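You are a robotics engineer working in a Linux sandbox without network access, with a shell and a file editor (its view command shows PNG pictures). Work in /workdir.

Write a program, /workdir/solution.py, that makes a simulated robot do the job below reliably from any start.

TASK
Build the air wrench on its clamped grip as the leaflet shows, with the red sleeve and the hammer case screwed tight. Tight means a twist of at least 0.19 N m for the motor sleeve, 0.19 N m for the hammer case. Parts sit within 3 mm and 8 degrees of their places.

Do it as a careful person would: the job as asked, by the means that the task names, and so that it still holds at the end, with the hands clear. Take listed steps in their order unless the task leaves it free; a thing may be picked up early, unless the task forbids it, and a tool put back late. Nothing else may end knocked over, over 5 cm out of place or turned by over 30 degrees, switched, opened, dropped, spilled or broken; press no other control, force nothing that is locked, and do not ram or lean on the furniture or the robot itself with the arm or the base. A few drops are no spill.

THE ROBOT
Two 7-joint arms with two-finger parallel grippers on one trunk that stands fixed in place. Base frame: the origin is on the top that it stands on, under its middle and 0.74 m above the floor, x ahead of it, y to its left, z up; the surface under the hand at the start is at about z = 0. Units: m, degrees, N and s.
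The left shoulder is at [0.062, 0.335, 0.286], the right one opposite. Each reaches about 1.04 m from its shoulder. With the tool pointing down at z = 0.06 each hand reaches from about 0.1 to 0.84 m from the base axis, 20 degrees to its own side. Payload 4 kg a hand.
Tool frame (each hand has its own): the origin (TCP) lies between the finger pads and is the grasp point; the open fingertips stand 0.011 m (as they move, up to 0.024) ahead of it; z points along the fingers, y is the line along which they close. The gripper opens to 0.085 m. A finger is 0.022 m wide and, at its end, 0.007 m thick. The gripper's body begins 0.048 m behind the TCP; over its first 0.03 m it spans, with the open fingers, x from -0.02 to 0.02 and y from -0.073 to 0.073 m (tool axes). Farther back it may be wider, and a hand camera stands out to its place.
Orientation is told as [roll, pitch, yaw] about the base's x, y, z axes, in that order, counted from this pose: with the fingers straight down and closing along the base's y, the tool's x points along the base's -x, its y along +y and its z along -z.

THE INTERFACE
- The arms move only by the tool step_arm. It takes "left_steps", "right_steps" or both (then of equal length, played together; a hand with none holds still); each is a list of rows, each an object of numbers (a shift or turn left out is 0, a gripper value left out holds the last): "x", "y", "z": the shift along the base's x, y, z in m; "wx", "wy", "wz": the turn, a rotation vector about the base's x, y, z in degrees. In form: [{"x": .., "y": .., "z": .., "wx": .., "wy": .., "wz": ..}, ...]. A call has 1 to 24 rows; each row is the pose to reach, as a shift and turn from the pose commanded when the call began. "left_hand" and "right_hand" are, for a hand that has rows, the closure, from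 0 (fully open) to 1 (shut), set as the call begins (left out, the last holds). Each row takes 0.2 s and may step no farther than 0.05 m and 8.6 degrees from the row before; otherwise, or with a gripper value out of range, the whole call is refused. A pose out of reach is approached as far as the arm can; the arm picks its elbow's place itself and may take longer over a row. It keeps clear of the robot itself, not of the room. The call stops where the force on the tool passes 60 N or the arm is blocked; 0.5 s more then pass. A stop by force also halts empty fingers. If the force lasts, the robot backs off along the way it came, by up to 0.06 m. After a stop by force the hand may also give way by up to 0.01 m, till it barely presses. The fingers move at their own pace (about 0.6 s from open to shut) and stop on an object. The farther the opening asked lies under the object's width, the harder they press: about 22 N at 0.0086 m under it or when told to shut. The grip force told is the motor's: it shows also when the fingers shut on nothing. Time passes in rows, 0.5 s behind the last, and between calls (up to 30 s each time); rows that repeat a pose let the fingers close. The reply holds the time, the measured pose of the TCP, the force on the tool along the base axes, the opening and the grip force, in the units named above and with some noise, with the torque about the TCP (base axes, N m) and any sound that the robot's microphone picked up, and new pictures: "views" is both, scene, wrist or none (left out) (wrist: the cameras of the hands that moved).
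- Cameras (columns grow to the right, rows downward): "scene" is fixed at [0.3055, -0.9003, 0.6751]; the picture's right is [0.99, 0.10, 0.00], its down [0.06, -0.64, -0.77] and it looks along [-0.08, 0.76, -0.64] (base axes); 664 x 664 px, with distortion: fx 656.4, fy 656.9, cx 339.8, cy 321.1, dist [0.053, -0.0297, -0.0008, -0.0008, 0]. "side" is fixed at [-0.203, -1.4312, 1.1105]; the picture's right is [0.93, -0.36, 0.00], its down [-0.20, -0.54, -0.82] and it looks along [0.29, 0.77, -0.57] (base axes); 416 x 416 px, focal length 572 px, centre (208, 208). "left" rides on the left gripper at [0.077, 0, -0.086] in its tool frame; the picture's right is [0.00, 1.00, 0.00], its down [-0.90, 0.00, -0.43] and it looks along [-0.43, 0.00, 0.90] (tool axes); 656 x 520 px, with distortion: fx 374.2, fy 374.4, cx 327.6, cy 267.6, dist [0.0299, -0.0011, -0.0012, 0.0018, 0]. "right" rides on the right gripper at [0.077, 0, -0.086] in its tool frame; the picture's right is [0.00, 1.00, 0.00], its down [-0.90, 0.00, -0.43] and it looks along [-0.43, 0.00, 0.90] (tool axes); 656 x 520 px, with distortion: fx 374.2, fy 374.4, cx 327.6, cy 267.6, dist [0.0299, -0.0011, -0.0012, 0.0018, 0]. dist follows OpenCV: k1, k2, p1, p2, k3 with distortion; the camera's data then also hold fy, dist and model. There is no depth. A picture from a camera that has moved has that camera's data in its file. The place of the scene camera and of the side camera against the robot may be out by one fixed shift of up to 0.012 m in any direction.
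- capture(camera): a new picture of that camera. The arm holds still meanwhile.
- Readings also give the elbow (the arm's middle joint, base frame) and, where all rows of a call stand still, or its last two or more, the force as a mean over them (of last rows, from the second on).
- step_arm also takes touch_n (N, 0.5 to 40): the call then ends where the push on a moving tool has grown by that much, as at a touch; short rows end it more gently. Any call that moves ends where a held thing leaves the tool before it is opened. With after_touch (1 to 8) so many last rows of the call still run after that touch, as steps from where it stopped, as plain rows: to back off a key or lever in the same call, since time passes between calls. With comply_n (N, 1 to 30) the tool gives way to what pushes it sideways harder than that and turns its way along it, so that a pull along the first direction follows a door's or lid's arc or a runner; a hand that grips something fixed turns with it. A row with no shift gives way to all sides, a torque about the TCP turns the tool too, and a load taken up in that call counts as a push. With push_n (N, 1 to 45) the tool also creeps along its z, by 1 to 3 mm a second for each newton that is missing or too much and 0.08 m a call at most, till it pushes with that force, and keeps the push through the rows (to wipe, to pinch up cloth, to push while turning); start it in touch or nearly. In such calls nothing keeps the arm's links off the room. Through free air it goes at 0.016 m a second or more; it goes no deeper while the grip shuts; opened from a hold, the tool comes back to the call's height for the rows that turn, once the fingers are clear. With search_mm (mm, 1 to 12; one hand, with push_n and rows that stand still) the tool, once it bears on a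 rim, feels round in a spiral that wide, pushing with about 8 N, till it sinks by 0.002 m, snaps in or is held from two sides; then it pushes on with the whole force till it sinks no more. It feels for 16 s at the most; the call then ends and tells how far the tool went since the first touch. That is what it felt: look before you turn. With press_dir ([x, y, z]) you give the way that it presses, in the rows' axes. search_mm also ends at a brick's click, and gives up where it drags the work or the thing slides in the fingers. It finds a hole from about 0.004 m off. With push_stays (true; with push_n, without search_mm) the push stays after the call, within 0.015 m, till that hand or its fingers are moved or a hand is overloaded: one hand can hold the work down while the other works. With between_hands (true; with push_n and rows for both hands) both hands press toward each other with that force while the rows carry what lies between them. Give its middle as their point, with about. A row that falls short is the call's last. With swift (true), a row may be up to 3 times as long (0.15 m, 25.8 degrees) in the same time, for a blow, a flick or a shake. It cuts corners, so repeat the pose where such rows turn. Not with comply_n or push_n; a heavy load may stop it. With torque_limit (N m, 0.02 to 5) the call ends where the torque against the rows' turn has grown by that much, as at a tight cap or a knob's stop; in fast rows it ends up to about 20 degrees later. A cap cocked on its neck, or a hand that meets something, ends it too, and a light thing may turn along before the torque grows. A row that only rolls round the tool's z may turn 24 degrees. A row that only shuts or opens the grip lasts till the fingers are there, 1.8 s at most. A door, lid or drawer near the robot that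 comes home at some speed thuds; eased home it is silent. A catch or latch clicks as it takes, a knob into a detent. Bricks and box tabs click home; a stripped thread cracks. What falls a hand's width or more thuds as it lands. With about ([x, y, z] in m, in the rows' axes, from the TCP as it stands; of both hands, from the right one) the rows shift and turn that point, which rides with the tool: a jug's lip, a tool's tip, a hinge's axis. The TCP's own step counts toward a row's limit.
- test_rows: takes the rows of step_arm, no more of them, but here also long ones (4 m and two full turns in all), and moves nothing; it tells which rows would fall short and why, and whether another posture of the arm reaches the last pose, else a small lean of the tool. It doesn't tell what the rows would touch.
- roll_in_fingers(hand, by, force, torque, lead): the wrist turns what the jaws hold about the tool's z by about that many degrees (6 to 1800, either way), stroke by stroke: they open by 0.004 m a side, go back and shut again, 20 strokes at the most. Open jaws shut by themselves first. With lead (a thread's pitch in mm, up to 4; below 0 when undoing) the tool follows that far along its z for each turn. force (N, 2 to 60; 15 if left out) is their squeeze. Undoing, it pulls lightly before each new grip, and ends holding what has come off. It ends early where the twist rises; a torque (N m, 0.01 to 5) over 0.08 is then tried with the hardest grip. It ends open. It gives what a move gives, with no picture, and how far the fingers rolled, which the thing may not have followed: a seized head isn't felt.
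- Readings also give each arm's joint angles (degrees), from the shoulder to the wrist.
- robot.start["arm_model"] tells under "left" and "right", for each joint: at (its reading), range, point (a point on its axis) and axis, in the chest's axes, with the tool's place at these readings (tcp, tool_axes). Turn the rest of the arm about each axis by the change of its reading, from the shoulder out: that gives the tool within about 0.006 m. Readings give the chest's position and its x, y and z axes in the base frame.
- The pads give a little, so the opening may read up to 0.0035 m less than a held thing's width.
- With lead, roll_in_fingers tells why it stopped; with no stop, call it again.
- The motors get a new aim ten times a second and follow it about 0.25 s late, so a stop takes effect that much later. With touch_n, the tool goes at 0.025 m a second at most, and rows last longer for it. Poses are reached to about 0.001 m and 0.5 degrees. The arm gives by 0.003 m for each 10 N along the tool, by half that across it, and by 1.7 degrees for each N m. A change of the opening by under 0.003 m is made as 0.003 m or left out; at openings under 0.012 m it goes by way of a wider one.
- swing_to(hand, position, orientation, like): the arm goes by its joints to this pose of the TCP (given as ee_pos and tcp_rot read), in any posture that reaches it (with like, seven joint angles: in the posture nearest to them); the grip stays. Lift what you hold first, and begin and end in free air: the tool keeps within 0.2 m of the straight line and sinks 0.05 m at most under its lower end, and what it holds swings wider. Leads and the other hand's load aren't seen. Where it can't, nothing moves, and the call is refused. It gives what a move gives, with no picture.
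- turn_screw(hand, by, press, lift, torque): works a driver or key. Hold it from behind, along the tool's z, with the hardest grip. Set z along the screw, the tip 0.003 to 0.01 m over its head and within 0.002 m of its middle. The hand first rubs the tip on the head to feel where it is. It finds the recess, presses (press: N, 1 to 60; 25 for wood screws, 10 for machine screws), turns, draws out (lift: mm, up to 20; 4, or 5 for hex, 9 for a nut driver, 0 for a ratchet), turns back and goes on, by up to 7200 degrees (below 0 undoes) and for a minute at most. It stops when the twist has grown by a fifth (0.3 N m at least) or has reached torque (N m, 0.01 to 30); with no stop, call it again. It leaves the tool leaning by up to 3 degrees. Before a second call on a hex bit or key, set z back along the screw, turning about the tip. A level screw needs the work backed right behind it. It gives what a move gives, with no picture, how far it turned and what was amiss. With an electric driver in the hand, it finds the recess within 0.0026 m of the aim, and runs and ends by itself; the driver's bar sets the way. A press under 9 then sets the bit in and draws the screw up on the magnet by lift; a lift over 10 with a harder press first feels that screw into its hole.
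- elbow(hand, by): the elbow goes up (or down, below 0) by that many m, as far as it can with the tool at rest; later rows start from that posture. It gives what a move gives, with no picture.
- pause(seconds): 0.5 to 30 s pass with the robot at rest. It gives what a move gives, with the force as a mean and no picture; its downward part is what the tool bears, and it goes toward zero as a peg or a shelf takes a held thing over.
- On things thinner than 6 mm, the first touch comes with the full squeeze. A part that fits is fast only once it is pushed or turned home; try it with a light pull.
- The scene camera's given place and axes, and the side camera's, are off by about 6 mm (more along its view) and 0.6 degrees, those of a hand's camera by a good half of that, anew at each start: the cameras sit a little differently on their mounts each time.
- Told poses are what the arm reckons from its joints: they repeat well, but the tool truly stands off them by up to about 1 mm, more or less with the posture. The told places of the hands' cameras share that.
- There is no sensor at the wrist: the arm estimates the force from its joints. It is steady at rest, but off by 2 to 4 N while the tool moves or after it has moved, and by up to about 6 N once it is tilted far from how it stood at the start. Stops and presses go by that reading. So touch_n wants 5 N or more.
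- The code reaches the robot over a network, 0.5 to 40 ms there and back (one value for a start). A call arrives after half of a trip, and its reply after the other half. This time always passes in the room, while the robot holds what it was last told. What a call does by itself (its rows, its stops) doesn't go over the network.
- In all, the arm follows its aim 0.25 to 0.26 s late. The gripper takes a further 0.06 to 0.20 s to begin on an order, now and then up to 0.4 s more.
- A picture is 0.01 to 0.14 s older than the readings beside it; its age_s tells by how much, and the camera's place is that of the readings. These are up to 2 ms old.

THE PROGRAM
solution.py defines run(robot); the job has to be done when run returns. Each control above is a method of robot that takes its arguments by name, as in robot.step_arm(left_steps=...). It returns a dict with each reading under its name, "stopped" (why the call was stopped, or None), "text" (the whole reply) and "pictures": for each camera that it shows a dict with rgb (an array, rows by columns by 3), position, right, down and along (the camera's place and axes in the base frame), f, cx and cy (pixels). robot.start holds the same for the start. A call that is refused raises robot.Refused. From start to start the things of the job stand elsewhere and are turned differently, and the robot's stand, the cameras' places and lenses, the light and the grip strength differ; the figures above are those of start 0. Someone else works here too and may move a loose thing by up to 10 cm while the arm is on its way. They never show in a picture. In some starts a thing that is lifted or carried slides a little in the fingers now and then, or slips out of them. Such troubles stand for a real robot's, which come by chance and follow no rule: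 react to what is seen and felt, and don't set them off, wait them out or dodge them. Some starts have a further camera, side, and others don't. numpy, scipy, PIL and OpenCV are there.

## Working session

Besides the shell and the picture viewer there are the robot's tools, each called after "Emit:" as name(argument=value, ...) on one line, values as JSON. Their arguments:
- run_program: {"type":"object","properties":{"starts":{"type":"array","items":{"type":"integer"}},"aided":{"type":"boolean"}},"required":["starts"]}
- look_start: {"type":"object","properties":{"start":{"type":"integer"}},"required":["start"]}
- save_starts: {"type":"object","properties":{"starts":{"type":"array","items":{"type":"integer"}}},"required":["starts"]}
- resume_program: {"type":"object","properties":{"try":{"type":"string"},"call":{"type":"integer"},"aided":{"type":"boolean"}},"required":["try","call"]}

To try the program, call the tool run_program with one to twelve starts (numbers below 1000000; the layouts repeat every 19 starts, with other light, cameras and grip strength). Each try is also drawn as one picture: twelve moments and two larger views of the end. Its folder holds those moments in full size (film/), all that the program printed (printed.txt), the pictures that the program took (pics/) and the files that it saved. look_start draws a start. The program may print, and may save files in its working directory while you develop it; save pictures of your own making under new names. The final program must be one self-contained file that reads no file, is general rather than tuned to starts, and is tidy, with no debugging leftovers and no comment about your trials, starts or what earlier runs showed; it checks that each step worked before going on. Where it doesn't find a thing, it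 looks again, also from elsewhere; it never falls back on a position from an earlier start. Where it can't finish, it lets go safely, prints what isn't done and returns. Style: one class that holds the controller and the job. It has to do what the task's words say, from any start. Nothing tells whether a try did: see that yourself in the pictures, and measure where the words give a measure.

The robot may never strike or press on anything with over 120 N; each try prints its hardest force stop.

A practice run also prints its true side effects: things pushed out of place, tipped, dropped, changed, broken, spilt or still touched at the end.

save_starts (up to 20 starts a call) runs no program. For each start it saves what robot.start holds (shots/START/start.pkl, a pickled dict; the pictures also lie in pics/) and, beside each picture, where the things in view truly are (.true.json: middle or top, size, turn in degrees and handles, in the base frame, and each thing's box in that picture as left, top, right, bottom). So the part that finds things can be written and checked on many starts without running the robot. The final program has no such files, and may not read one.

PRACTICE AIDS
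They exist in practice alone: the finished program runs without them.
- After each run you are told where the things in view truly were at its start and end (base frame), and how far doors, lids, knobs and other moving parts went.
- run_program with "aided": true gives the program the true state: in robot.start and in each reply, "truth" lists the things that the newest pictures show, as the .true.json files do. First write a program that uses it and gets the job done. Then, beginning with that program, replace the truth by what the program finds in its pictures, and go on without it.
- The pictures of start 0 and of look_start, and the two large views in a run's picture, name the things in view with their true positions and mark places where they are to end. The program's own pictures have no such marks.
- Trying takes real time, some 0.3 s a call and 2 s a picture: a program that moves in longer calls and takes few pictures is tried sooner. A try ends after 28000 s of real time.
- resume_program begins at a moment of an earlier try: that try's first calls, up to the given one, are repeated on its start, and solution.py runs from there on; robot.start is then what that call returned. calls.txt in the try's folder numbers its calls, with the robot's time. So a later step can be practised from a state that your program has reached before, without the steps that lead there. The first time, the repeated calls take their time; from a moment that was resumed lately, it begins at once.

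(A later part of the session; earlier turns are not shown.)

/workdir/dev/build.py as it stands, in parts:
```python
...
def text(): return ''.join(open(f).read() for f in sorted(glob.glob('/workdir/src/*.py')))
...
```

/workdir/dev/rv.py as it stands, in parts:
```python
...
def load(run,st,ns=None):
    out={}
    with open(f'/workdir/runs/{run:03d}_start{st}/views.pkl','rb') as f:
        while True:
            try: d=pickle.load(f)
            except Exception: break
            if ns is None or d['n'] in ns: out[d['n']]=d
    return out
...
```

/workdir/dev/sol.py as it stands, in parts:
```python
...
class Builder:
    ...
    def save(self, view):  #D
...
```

View /tmp/end030.png

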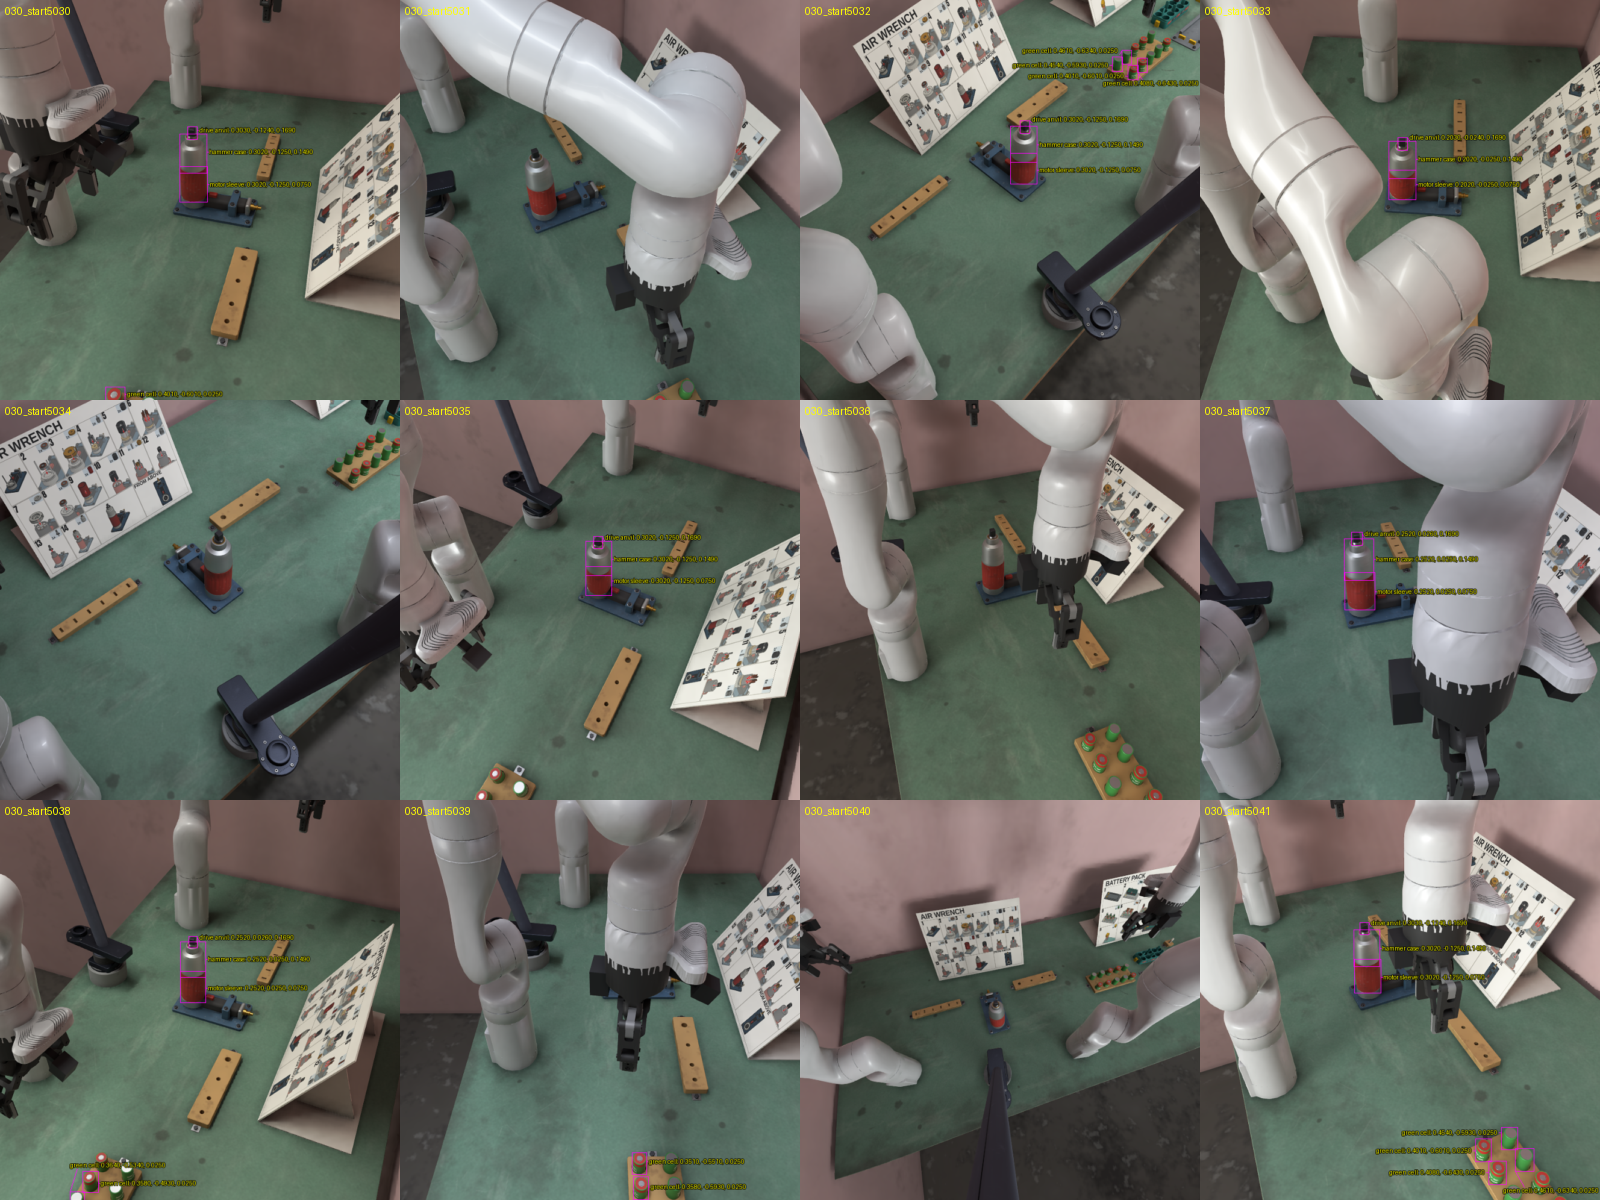

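```bash
cd /workdir/runs/030_start5036; cat printed.txt; ls pics | head -4; ls pics | tail -4; grep -v "capture\|step_arm\|swing_to\|roll_in" calls.txt | head; grep capture calls.txt | awk '{printf "%d:%s ", NR, $2}'; echo; cat pics/$(ls pics | grep json | sed -n 100p) | head -c 600
```

```text
Trying again: the sleeve is not in the fingers
Trying again: the bush is not where it was
Trying again: the bush can't be reached
Trying again: the bush is not where it was
Trying again: the bush is not where it was
Trying again: the bush is not between the fingers
Trying again: the bush is not where it was
Trying again: the bush can't be reached
Trying again: the bush is not where it was
Trying again: the case is not in the fingers
000_left.json
000_left.png
000_right.json
000_right.png
993_right.json
993_right.png
999_right.json
999_right.png
1:17.1 2:19.7 3:21.5 4:24.1 5:27.8 6:30.2 7:33.5 8:35.6 9:39.2 10:41.7 11:66.0 12:72.3 13:78.6 14:90.0 15:96.3 16:102.5 17:122.4 18:133.2 19:141.0 20:142.0 21:151.8 22:162.5 23:174.4 24:175.3 25:180.7 26:191.0 27:198.4 28:199.5 29:203.2 30:217.5 31:233.7 32:234.8 33:242.7 34:251.9 35:261.4 36:262.3 37:266.3 38:277.3 39:284.1 40:285.1 41:291.6 42:305.8 43:314.8 44:315.7 45:324.8 46:334.7 47:341.5 48:342.5 49:351.5 50:363.4 51:372.8 52:373.8 53:380.2 54:390.1 55:405.2 56:406.1 57:412.5 58:425.2 59:434.9 60:435.8 61:444.0 62:458.2 63:465.5 64:466.4 65:473.4 66:479.3 67:489.5 68:507.4 69:519.5 70:532.1 71:536.7 72:545.0 73:576.7 74:587.2 75:603.8 76:615.9 77:628.1 78:853.8 79:867.1 80:876.4 81:877.5 82:886.4 83:896.5 84:902.7 85:903.6 86:909.6 87:920.6 88:929.2 89:930.1 90:939.9 91:948.8 92:953.4 93:961.7 94:984.4 95:988.9 96:997.3 97:1030.9 98:1041.7 99:1046.2 100:1054.6 101:1078.3 102:1086.0 103:1090.6 104:1098.9 105:1121.6 106:1126.1 107:1134.3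 108:1165.0 109:1181.8 110:1186.4 111:1194.7 112:1219.1 113:1230.0 114:1234.5 115:1242.8 116:1272.7 117:1277.2 118:1285.5 119:1310.9 120:1322.0 121:1326.6 122:1334.8 123:1352.0 124:1356.6 125:1364.9 126:1387.9 127:1392.4 128:1400.7 129:1422.1 130:1426.7 131:1435.0 132:1445.8 133:1455.8 134:1461.6 135:1462.5 136:1466.7 137:1476.4 138:1482.9 139:1483.9 140:1492.7 141:1512.2 142:1534.8 143:1552.7 144:1560.0 145:1576.8 146:1577.8 147:1591.0 148:1610.0 149:1623.7 150:1642.1 151:1646.6 152:1655.0 153:1689.7 154:1694.3 155:1702.7 156:1737.3 157:1741.8 158:1750.1 159:1767.5 160:1785.6 161:1796.8 162:1808.7 163:1827.9 164:1837.8 165:1847.9 166:1860.2 167:1871.5 168:1881.7 169:1893.0 170:1903.0 171:1913.2 172:1925.1 173:1937.5 174:1949.6 175:1961.6 176:1973.7 177:1985.9 178:1995.9 179:2005.8 180:2016.0 181:2025.9 182:2035.5 183:2047.8 184:2059.5 185:2078.4 186:2085.3 187:2089.8 188:2098.1 
{"position": [0.5004, 0.0384, 0.1688], "right": [0.8856, -0.0036, -0.4643], "down": [-0.0763, -0.9876, -0.1377], "along": [-0.458, 0.1574, -0.8749], "f": 374.2, "cx": 327.6, "cy": 267.6, "fy": 374.4, "dist": [0.0299, -0.0011, -0.0012, 0.0018, 0], "model": "radial", "age_s": 0.017}
```

View /workdir/runs/030_start5036/film.png

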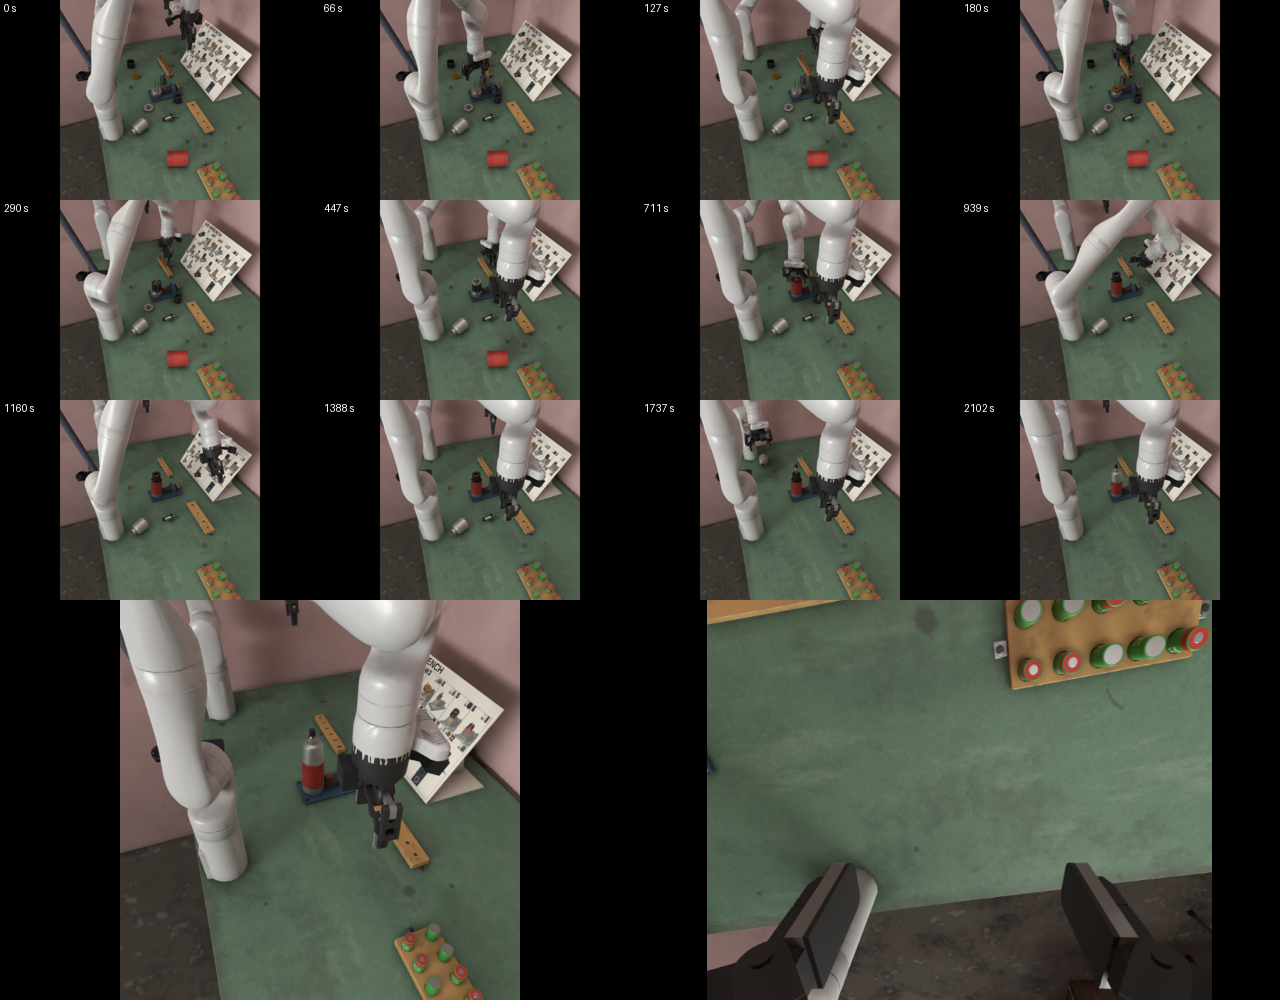

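```bash
cd /workdir/runs/030_start5036; python3 - <<'E'
from PIL import Image, ImageDraw
import glob,json,re,numpy as np
fs=sorted([f for f in glob.glob('pics/*.png') if not f.startswith('pics/000')],key=lambda f:int(re.findall(r'\d+',f)[0]))
print(len(fs))
ts=[l.split()[1] for l in open('calls.txt') if 'capture' in l]
sel=list(range(89,133))
M=Image.new('RGB',(246*8,195*6))
for k,i in enumerate(sel):
    f=fs[i]; j=json.load(open(f[:-3]+'json')); p=np.array(j['position']); a=np.array(j['along']); hit=p-a*p[2]/a[2]
    im=Image.open(f).convert('RGB').resize((246,195)); ImageDraw.Draw(im).text((3,3),f"{i+1} {f.split('_')[1][0]} {ts[i]} ({hit[0]:.2f},{hit[1]:.2f}) z{p[2]:.2f}",fill='yellow'); M.paste(im,(k%8*246,k//8*195))
M.save('/tmp/m.png')
E
```

```text
188
```

View /tmp/m.png

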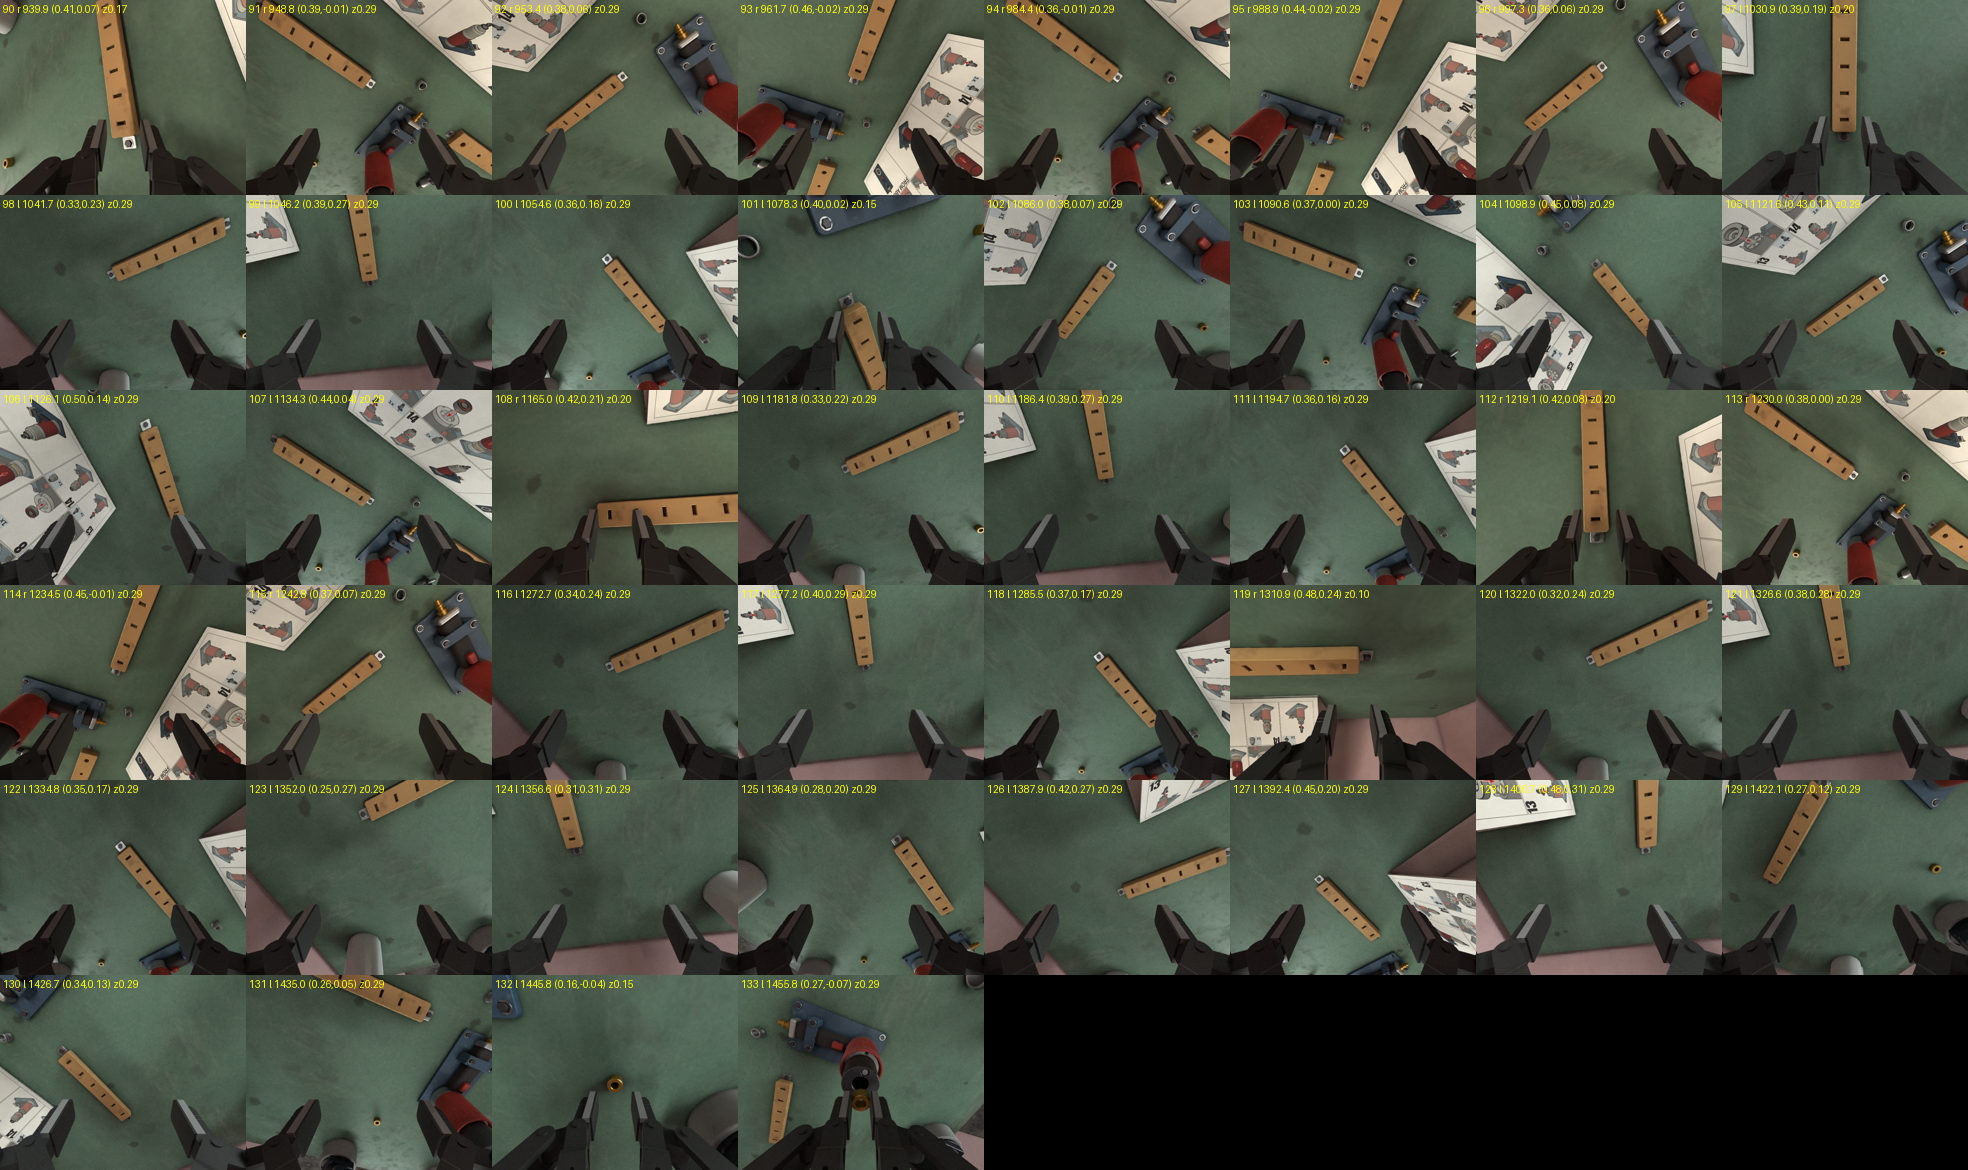

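```bash
cd /workdir; cat src/32_find.py; grep -n "BUSH = " -A5 src/12_kinds.py
```

```text
    # ------------------------------------------------------- finding things

    @staticmethod
    def labels(view):
        """The material of each pixel, judged against the bench's own colour in this picture."""
        if view.labels is None:
            level = np.log(view.soft.astype(np.float32) + 4)
            colour = level[..., ::2] - level[..., 1:2]
            some = colour[::4, ::4][view.clear[::4, ::4] > 0]
            green = -some.sum(1)
            bench = np.median(some[green >= np.percentile(green, 75)], 0)
            for _ in range(5):
                distance = norm(some - bench, axis=1)
                bench = np.median(some[distance <= max(0.08, distance.min())], 0)
            red, blue = (colour - bench).transpose(2, 0, 1)
            view.labels = np.argmin([(red - a) ** 2 + (blue - b) ** 2 for a, b in MATERIALS.values()],
                                    0).astype(np.uint8)
        return view.labels

    def material(self, view, names):
        return np.array([name in names for name in MATERIALS], np.uint8)[self.labels(view)]

    def from_above(self, view, images, z):
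        """Pictures laid onto the map of the bench, as if all they show were at this height."""
        rows, columns = ((np.arange(n // 8) * 8 + 3.5) * CELL for n in MAP_SHAPE)
        grid = np.stack(np.broadcast_arrays(rows[:, None] + MAP_ORIGIN[0], columns + MAP_ORIGIN[1], z), -1)
        uv = cv2.resize(self.project(view, grid).clip(-2000, 2000).astype(np.float32), MAP_SHAPE[::-1])
        return [sample(image.astype(np.float32), uv) for image in images]

    def coverage(self, views, names, z):
        """On the map: the share of the views that show these materials there, and how many views.

        Brass that glares shows no colour, so for brass the glaring pixels count as unseen.
        """
        shown = seen = 0
        for view in views:
            clear = view.clear & (view.soft[..., 1] < 250) if "brass" in names else view.clear
            weight = 0.2 if view.hand == self.dazzled and "bench" not in names else 1
            coloured, clear = self.from_above(view, [self.material(view, names) & clear, clear], z)
            shown, seen = shown + weight * coloured, seen + weight * clear
        return shown / (seen + 0.1), seen

    @staticmethod
    def stencils(sort, way):
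        """For each heading: weights on the map's cells, for the part's patch and against its border."""
        reach = math.ceil((norm(apply(way.T, sort.skin)[:, :2], axis=1).max() + 0.008) / CELL)
        radius = np.hypot(*np.mgrid[-reach:reach + 1, -reach:reach + 1]) * CELL / MM
        if way.ring:
            outer, inner = way.ring
            patch = (radius <= outer) & (radius >= inner)
            border = (radius > outer + 2) & (radius < outer + 7) | (radius < inner - 3)
            yield 0, patch / patch.sum() - 0.8 * border / border.sum()
            return
        for heading in range(0, 360, 15):
            patch = np.zeros(radius.shape, np.uint8)
            cells = np.round(apply(spin(heading) @ way.T, sort.skin * [0.85, 0.85, 1]) / CELL).astype(int)
            patch[cells[:, 0] + reach, cells[:, 1] + reach] = 1
            border = grown(patch, 0.008) - grown(patch, 0.002)
            yield heading, patch / patch.sum() - 0.6 * border / border.sum()

    def patches(self, views, sort, way, floor, allowed, count):
        """Poses on a floor at which a part's coloured patch stands out, the likeliest first."""
        if not allowed.any():
            return []
        share = self.coverage(views, way.material.split(), floor + way.level)[0].astype(np.float32)
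        merit, headings = np.zeros(MAP_SHAPE, np.float32), np.zeros(MAP_SHAPE)
        for heading, stencil in self.stencils(sort, way):
            match = cv2.filter2D(share, -1, stencil) * allowed
            headings[match > merit] = heading
            merit = np.maximum(merit, match)
        found = []
        while len(found) < count and merit.max() > 0.2:
            cell = np.unravel_index(merit.argmax(), merit.shape)
            spot = frame([*(MAP_ORIGIN + np.array(cell) * CELL), floor])
            found.append(loose_part(sort, spot @ spin(headings[cell]) @ way.T, merit=merit[cell]))
            cv2.circle(merit, (int(cell[1]), int(cell[0])), len(stencil) // 2, 0, -1)
        return found

    def views_of(self, views, point):
        """The three nearest views that show a point."""
        showing = [view for view in views
                   if sample(view.clear, self.project(view, point)[None, None], cv2.INTER_NEAREST)[0, 0]]
        return sorted(showing, key=lambda view: norm(self.camera(view)[:3, 3] - point))[:3]

    def in_rack(self, part):
        return part.sort is VANE and part.T[2, 2] > 0.98 and part.T[2, 3] < 0.01 and self.wood[cells_of(part.T[:3, 3])]

    def across_rack(self, point):
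        """The heading of the slots of the rack at a point: square to its length."""
        racks = cv2.connectedComponents(self.wood)[1]
        cells = np.argwhere(racks == racks[cells_of(point)])
        return bearing_of(np.linalg.eigh(np.cov(cells.T))[1][:, 0])

    def screens_for(self, part):
        """What may hide a part: the work, and the rack that a vane stands in."""
        screens = self.stack("left")
        if self.in_rack(part):
            screens.append((record(tubes=[tube(100, -10, RACK / MM)]), frame([*part.T[:2, 3], 0])))
        return screens

    def settle(self, part, views, span, turns, loose=False):
        """Fits a part's place, heading and roll, and if loose its height and lean; the pose and its score."""
        sort, screens = part.sort, self.screens_for(part)
        trials = [self.align(sort, turned(part.T, turn(Z, degrees), middle_of(part)), views, span,
                             max(span / 12, 0.4 * MM), screens) for degrees in turns]
        T = max(trials, key=lambda trial: trial[1])[0]
        rolls = bool(sort.period and sort.rolls and abs(T[2, 2]) < 0.3)
        if rolls:
            trials = [self.align(sort, T @ spin(degrees), views, 0.0012, 0.0004, screens)
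                      for degrees in wrap(np.arange(30) * sort.period / 30, sort.period)]
            T = max(trials, key=lambda trial: trial[1])[0]
        spread = [0.003, 0.003, 0.002 * loose, 5 * (loose or rolls), 5 * loose, 5 * (len(turns) > 1)]
        T, _ = self.fit(sort, T, views, spread, axes=turn(Z, bearing_of(T[:3, 2])), screens=screens)
        return T, self.score(sort, T, views, screens)

    @staticmethod
    def turns_for(part, within, either_end=False):
        """The turns about the vertical to try for a part whose heading is known within so many degrees."""
        if not upright(part):
            turns = np.arange(0, 360, 4 if part.sort.height > 0.035 else 9)
            return turns[abs(wrap(turns, 180 if either_end else 360)) <= within]
        turns = np.unique(np.arange(-9, 9) * part.sort.period / 18)
        return turns[abs(turns) <= within]

    def work(self):
        """Points all over the grip and what is built on it, and the level of its top."""
        points = np.vstack([apply(T, body.skin) for body, T in self.stack("left")])
        return points, np.percentile(relief(points)[around(self.grip["left"][:3, 3], 0.02) > 0], 60)

    def floors(self, sort, way, everywhere):
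        """The levels on which a part may rest, each with its area of the map."""
        points, top = self.work()
        work = relief(points)
        floors = [(self.bench, (self.room == 0) & (work == 0))]
        if way in sort.leanings:
            floors = [(self.bench, (self.room < 0.03) & (work < 0.02))]
        if sort is VANE and way.ring:
            floors.insert(0, (self.bench + 0.003, self.wood))
        if not everywhere:
            return floors[:1]
        return floors + [(self.bench + RACK, grown(self.wood, 0.004)), (top, around(self.grip["left"][:3, 3], 0.025)),
                         (self.bench + 0.007, (work > 0) & (work < 0.009))]

    def candidates(self, sort, ways, within, views, area, count, everywhere):
        """Parts of a sort as they may rest in an area, each fitted and scored."""
        found = []
        for way in ways:
            loose, span = way in sort.leanings, 0.006 + 0.1 * sort.height * (not way.ring)
            for floor, allowed in self.floors(sort, way, everywhere):
                for part in self.patches(views, sort, way, floor, area * allowed, count):
                    showing = self.views_of(views, middle_of(part))
                    if len(showing) > everywhere:
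                        turns = self.turns_for(part, 90 if way.ring else within, either_end=True)
                        if self.in_rack(part):
                            part.T, turns = part.T @ spin(self.across_rack(part.T[:3, 3])), [0]
                        part.T, score = self.settle(part, showing, span, turns, loose)
                        part.score = score - 0.05 * loose - 0.3 * max(0, 0.68 - part.merit) * everywhere
                        part.doubt = 40 * max(0, 0.33 - part.score) * everywhere
                        if floor > 0.03 or not self.in_work(part):
                            found.append(part)
        return found

    def in_work(self, part):
        """Whether much of a part would lie within the grip or what is built on it."""
        points = points_of(part)[::5]
        return np.any([inside(body.tubes, apply(inv(T), points)) for body, T in self.stack("left")], 0).mean() > 0.25

    def find_grip(self, views):
        """The grip's pose, from its blue plate and then from its edges."""
        blue = (self.coverage(views, ["blue"], 0.007)[0] > 0.5).astype(np.uint8)
        best = (None, 0.12)
        for blob in cv2.findContours(grown(blue, 0.006), cv2.RETR_EXTERNAL, cv2.CHAIN_APPROX_SIMPLE)[0]:
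            box = cv2.boxPoints(cv2.minAreaRect(blob))[:, ::-1] * CELL + MAP_ORIGIN
            short, long = sorted((box[1] - box[0], box[2] - box[1]), key=norm)
            if norm(short) > 0.07 and 0.13 < norm(long) < 0.3:
                for end, degrees in product((0, 180), range(-6, 7)):
                    T = frame([*box.mean(0), 0.001]) @ spin(bearing_of(long) + end) @ frame([-0.052, 0, 0])
                    trial = self.align(GRIP, T @ spin(degrees), self.views_of(views, T[:3, 3]), 0.02, 0.001)
                    best = max(best, trial, key=lambda pair: pair[1])
        return best[0]

    def map_room(self, views):
        """Heights of all that isn't a part of the job: racks, walls, and bulky or unseen things."""
        share, seen = self.coverage(views, ["bench"], 0.005)
        taken = share * seen < 0.5
        taken[grown(relief(apply(self.grip["left"], GRIP.skin)) > 0, 0.012) > 0] = False
        for points in map(points_of, self.parts):
            taken[grown(relief(points) > 0, 0.012 + 0.25 * points[:, 2].max()) > 0] = False
        wood = opened(self.coverage(views, ["wood"], RACK)[0] > 0.5, 0.002)
        self.wood = opened(1 - opened(1 - wood, 0.014), 0.012)
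        for part in self.parts:
            if part.sort is BRONZE:
                self.wood[around(middle_of(part), 0.029) > 0] = 0
        self.wood = opened(self.wood, 0.01)
        steel = (self.coverage(views, STEEL.split(), 0.004)[0] > 0.4) & (relief(*map(points_of, self.parts)) == 0)
        self.clips = np.insert(np.argwhere(steel & grown(self.wood, 0.024)) * CELL + MAP_ORIGIN, 2, 0.004, axis=1)
        large = grown(opened(taken, 0.05), 0.03) & taken
        stocked = grown(opened(self.wood, 0.036), 0.004)
        wall = opened(self.coverage(views, ["wall"], 0.0)[0] > 0.5, 0.012) & (large | stocked)
        far = MAP_ORIGIN[0] + CELL * np.arange(MAP_SHAPE[0])[:, None] > 0.45
        behind_foot = cv2.dilate(np.cumsum(large * far, 0, np.float32), np.ones((1, 31), np.uint8))
        slope = 0.03 + 1.8 * CELL * np.maximum(cv2.distanceTransform(large, cv2.DIST_L2, 3), behind_foot)
        self.room = np.max([0.012 * (opened(taken, 0.002) & grown(self.wood, 0.02)), RACK * self.wood,
                            0.08 * grown(stocked, 0.01), large * np.minimum(slope, 0.3), wall]
                           + [around(ball, ball[3]) * (ball[2] + ball[3]) for ball in STAND], 0).astype(np.float32)

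    def mask_known(self, view):
        """Blanks the racks' clips, the known parts and the work but for its top, lest they pass for a missing part."""
        work, top = self.work()
        off_axis = norm((work - self.grip["left"][:3, 3])[:, :2], axis=1) > 0.032
        flank = (work[:, 2] > 0.008) & (off_axis | (work[:, 2] < top - 0.004))
        points = np.vstack([self.clips, work[flank], *map(points_of, self.parts)])[::2]
        uv = np.round(self.project(view, points[self.in_sight(view, points, self.stack("left"))])).astype(int)
        columns, rows = uv[((uv >= 0) & (uv < view.clear.shape[::-1])).all(1)].T
        known = np.zeros_like(view.clear)
        known[rows, columns] = 1
        view.clear[cv2.dilate(known, np.ones((7, 7), np.uint8)) > 0] = 0

    def wanted(self):
        """The sorts that are still to be built in and whose place isn't known."""
        sorts = [step.sort for step in self.steps if not step.done]
        for part in self.parts + [self.held] * bool(self.held):
            if part.sort in sorts:
                sorts.remove(part.sort)
        return sorts

    def phantoms_at(self, part, within=0.01):
        """The parts of this sort that were struck off at about this place."""
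        return [other for other in self.phantoms
                if other.sort is part.sort and norm(middle_of(other) - middle_of(part)) < within]

    def admit(self, found, least):
        """Adds those candidates to the parts that are wanted, well borne out, and not in another's place.

        Where a sort has been struck off again and again, a better likeness is asked for.
        """
        for part in sorted(found, key=lambda part: -part.score - 0.3 * part.merit):
            refuted = sum(1 + (abs(phantom.T[:3, 2] @ part.T[:3, 2]) > 0.98) for phantom in self.phantoms_at(part)) > 3
            bar = least + 0.025 * max(0, len(self.phantoms_at(part, 0.06)) - 1)
            if (part.sort in self.wanted() and part.score > bar and part.merit > 0.3 and not refuted
                    and not any(overlap(part, other) for other in self.parts)):
                self.parts.append(part)
                if self.trail is not None: self.log("  FOUND", part.sort.name, part.score, part.merit, middle_of(part) / MM, math.degrees(math.acos(np.clip(part.T[2, 2], -1, 1))))  #D

    def find_parts(self, views, area, tumbled=False):
        """Looks for the wanted sorts in an area: as they usually rest, or in every way if they may have tumbled."""
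        feet = np.any([around(ball, ball[3] + 0.015) for ball in STAND if ball[2] < 0.03], 0)
        area = area * (grown(self.room, 0.004) < 0.03) * ~feet
        for view in views * tumbled:
            self.mask_known(view)
        for sort in KINDS:
            found = []
            rounds = [(sort.usual, 12, 0.26), (sort.usual, 90, 0.19)]
            if tumbled:
                rounds = [(sort.ways, 90, 0.33), (sort.leanings, 20 if sort.height > 2 * sort.radius else 90, 0.22)]
            for ways, within, least in rounds:
                if sort in self.wanted():
                    free = area * (relief(*map(points_of, self.parts)) == 0)
                    count = self.wanted().count(sort) + (1 if tumbled else 4)
                    found += self.candidates(sort, ways, within, views, free, count, tumbled)
                    self.admit(found, least)

118:BUSH = kind(
119-    "bush", [tube(8.8, 0, 12, 4.5)], [ring(r, z) for z in (0.2, 11.8) for r in (8.72, 4.6)],
120-    [standing("brass wood", 12, 8.5, 4.5), lying("brass wood")],
121-    [hold(18, 9, 3.5), hold(12, 6, 7, endwise=True)], reversible=True)
122-SPRING = kind(
123-    "spring", [tube(8.3, 0, 18, 6.5)], [ring(r, z) for z in (0.5, 18) for r in (8.3, 6.5)],
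```

```bash
cd /workdir; sed -n 1,110p src/30_vision.py; cat dev/stock2.py | head -50
```

```text
    # -------------------------------------------------------------- pictures

    def make_view(self, picture, hand, tool, width, balls=()):
        """A picture with its lens, the hand's pose, and a mask of what the robot doesn't cover."""
        view = record(hand=hand, tool=tool, width=width, edges=None, labels=None,
                      soft=cv2.GaussianBlur(np.ascontiguousarray(picture["rgb"]), (0, 0), 0.6),
                      focal=np.array([picture["f"], picture.get("fy", picture["f"])]),
                      centre=np.array([picture["cx"], picture["cy"]]),
                      dist=np.array(picture.get("dist", np.zeros(5))))
        view.free = np.ones(view.soft.shape[:2], np.uint8)
        for hull in finger_hulls(width):
            self.blank(view, view.free, apply(tool, hull))
        view.free = cv2.erode(view.free, np.ones((7, 7), np.uint8), borderValue=0)
        view.clear = view.free.copy()
        sphere = unit(np.array(list(product((-1, 0, 1), repeat=3))))
        camera = self.camera(view)
        for ball in balls:
            if (ball[:3] - camera[:3, 3]) @ camera[:3, 2] > 2 * ball[3]:
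                self.blank(view, view.clear, ball[:3] + 1.1 * ball[3] * sphere)
        return view

    def blank(self, view, mask, points):
        outline = self.project(view, points).clip(-3000, 3000).astype(np.int32)
        cv2.fillConvexPoly(mask, cv2.convexHull(outline), 0)

    @staticmethod
    def told_camera(picture):
        u, _, vt = np.linalg.svd(np.c_[picture["right"], picture["down"], picture["along"]])
        return frame(picture["position"], u @ vt)

    def camera(self, view):
        return view.tool @ self.mount[view.hand]

    def project(self, view, points):
        seen = apply(inv(self.camera(view)), points)
        depth = np.maximum(seen[..., 2], 1e-3)
        x, y = seen[..., 0] / depth, seen[..., 1] / depth
        k1, k2, p1, p2, k3 = view.dist
        r = np.minimum(x * x + y * y, 3)
        gain = 1 + r * (k1 + r * (k2 + r * k3))
        return np.stack([x * gain + 2 * p1 * x * y + p2 * (r + 2 * x * x),
                         y * gain + p1 * (r + 2 * y * y) + 2 * p2 * x * y], -1) * view.focal + view.centre

    def in_sight(self, view, points, screens):
        """Which points none of these bodies hides from the camera."""
        eye, seen = self.camera(view)[:3, 3], np.ones(len(points), bool)
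        for body, T in screens:
            seen &= ~hidden(body.tubes, apply(inv(T), points), apply(inv(T), eye))
        return seen

    def outline(self, view, body, T, screens=()):
        """The edges of a body that a view shows: points, pixels and normals in the picture."""
        eye = apply(inv(T), self.camera(view)[:3, 3])
        samples = np.vstack([body.edges] + [flanks(side, eye) for side in body.sides])
        samples = samples[~hidden(body.tubes, samples[:, :3], eye)]
        points = apply(T, samples[:, :3])
        uv = self.project(view, points)
        tangent = self.project(view, points + 1e-4 * samples[:, 3:] @ T[:3, :3].T) - uv
        keep = norm(tangent, axis=1) > (0.25 * np.median(norm(tangent, axis=1)) if len(uv) else 0)
        if len(uv) and body not in PADS:
            keep &= sample(view.clear, uv[None], cv2.INTER_NEAREST)[0] > 0
        keep &= self.in_sight(view, points, screens)
        return points[keep], uv[keep], unit(tangent[keep])[:, ::-1] * [1, -1]

    @staticmethod
    def find_edges(view, uv, normal, reach):
        """Offset (pixels) along each normal to the nearest clear edge, and how clear it is."""
        steps = np.arange(-reach - 1, reach + 1.01, 0.5)
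        across = uv[:, None] + steps[None, :, None] * normal[:, None]
        aside = (normal[:, ::-1] * [1, -1])[:, None]
        profile = sum(sample(view.soft, across + k * aside).astype(np.float32) for k in (-1, 0, 1)) / 3
        slope = norm(profile[:, 2:] - profile[:, :-2], axis=2)
        contrast = slope / (profile[:, 1:-1].mean(2) + 25)
        steps = steps[1:-1]
        peak = (slope[:, 1:-1] >= slope[:, 2:]) & (slope[:, 1:-1] > slope[:, :-2])
        merit = peak * np.sqrt(contrast[:, 1:-1]) * np.exp(-(steps[1:-1] / reach) ** 2)
        row, best = np.arange(len(uv)), merit.argmax(1) + 1
        a, b, c = (slope[row, best + k] for k in (-1, 0, 1))
        found = merit.max(1) > 0
        offset = steps[best] + 0.25 * (a - c) / np.minimum(a - 2 * b + c, -1e-6)
        return offset * found, np.clip(contrast[row, best] / 0.1 - 0.15, 0, 1) * found

    @staticmethod
    def edge_maps(view):
        """Edge strength in eight directions, less the local clutter."""
        if view.edges is None:
            dx, dy = (cv2.Sobel(view.soft, cv2.CV_32F, *order, scale=0.125) for order in ((1, 0), (0, 1)))
            level = view.soft.mean(2, dtype=np.float32) + 25
            maps = []
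            for a in np.arange(8) * np.pi / 8:
                c, s = math.cos(a), math.sin(a)
                net = (norm(dx * c + dy * s, axis=2) - 0.8 * norm(dy * c - dx * s, axis=2)) / level
                strength = cv2.GaussianBlur(np.sqrt(np.clip(net / 0.16 - 0.08, 0, 1)), (0, 0), 0.7)
                maps.append(((strength - 0.7 * cv2.blur(strength, (13, 13))) * 127).astype(np.int8))
            view.edges = np.array(maps)
        return view.edges

    def edge_votes(self, view, uv, normal):
        """Summed edge strength for an outline at many trial places (uv: trials x points x 2)."""
        maps = self.edge_maps(view)
        way = np.round(np.arctan2(normal[:, 1], normal[:, 0]) / np.pi * 8).astype(int) % 8
        column = np.round(uv[..., 0]).astype(int).clip(0, maps.shape[2] - 1)
        row = np.round(uv[..., 1]).astype(int).clip(0, maps.shape[1] - 1)
        return maps[way, row, column].sum(-1) / 127

    def find_pads(self, hand, views):
        """Shifts a camera's mount till the light faces of both pads stand where all of its views show them."""
        level = np.mean([np.log(view.soft.mean(2, dtype=np.float32) + 5) for view in views], 0)
        view, told, shifts, trials = views[0], self.told[hand], pixel_shifts(45), []
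        depth = apply(inv(told), PADS[0].light)[:, 2].mean()
from stock import *
import glob,re,os
R=[tuple(map(int,re.findall(r'runs/(\d+)_start(\d+)',p)[0])) for p in sorted(glob.glob('/workdir/runs/0[12]*_start*/views.pkl'))]
R=[r for r in R if r[0]>=int(sys.argv[2]) and r[1]<900000][int(sys.argv[1])::2]
for run,st in R:
    try:
        t0=time.time(); b,V,D=stock(run,st); truth=alltruth(st,D)
    except Exception as e: print(run,st,'ERR',repr(e)[:80]); continue
    o='%d %d %.0fs miss %s'%(run,st,time.time()-t0,[k.name for k in b.wanted()])
    for p in b.parts:
        m=middle_of(p); c=[t for t in truth if NM.get(t['name'])==p.sort.name]
        if not c:
            if p.score<.3: o+=' %s?%d'%(p.sort.name[:4],p.score*100)
            continue
        t=min(c,key=lambda t:norm(m[:2]-t['centre'][:2])); d=norm(m[:2]-t['centre'][:2])
        if d>.003 or p.score<.24: o+=' | %s %d/%d d%.0f'%(p.sort.name[:4],p.score*100,p.merit*100,d*1e3)
    print(o,flush=True)
```

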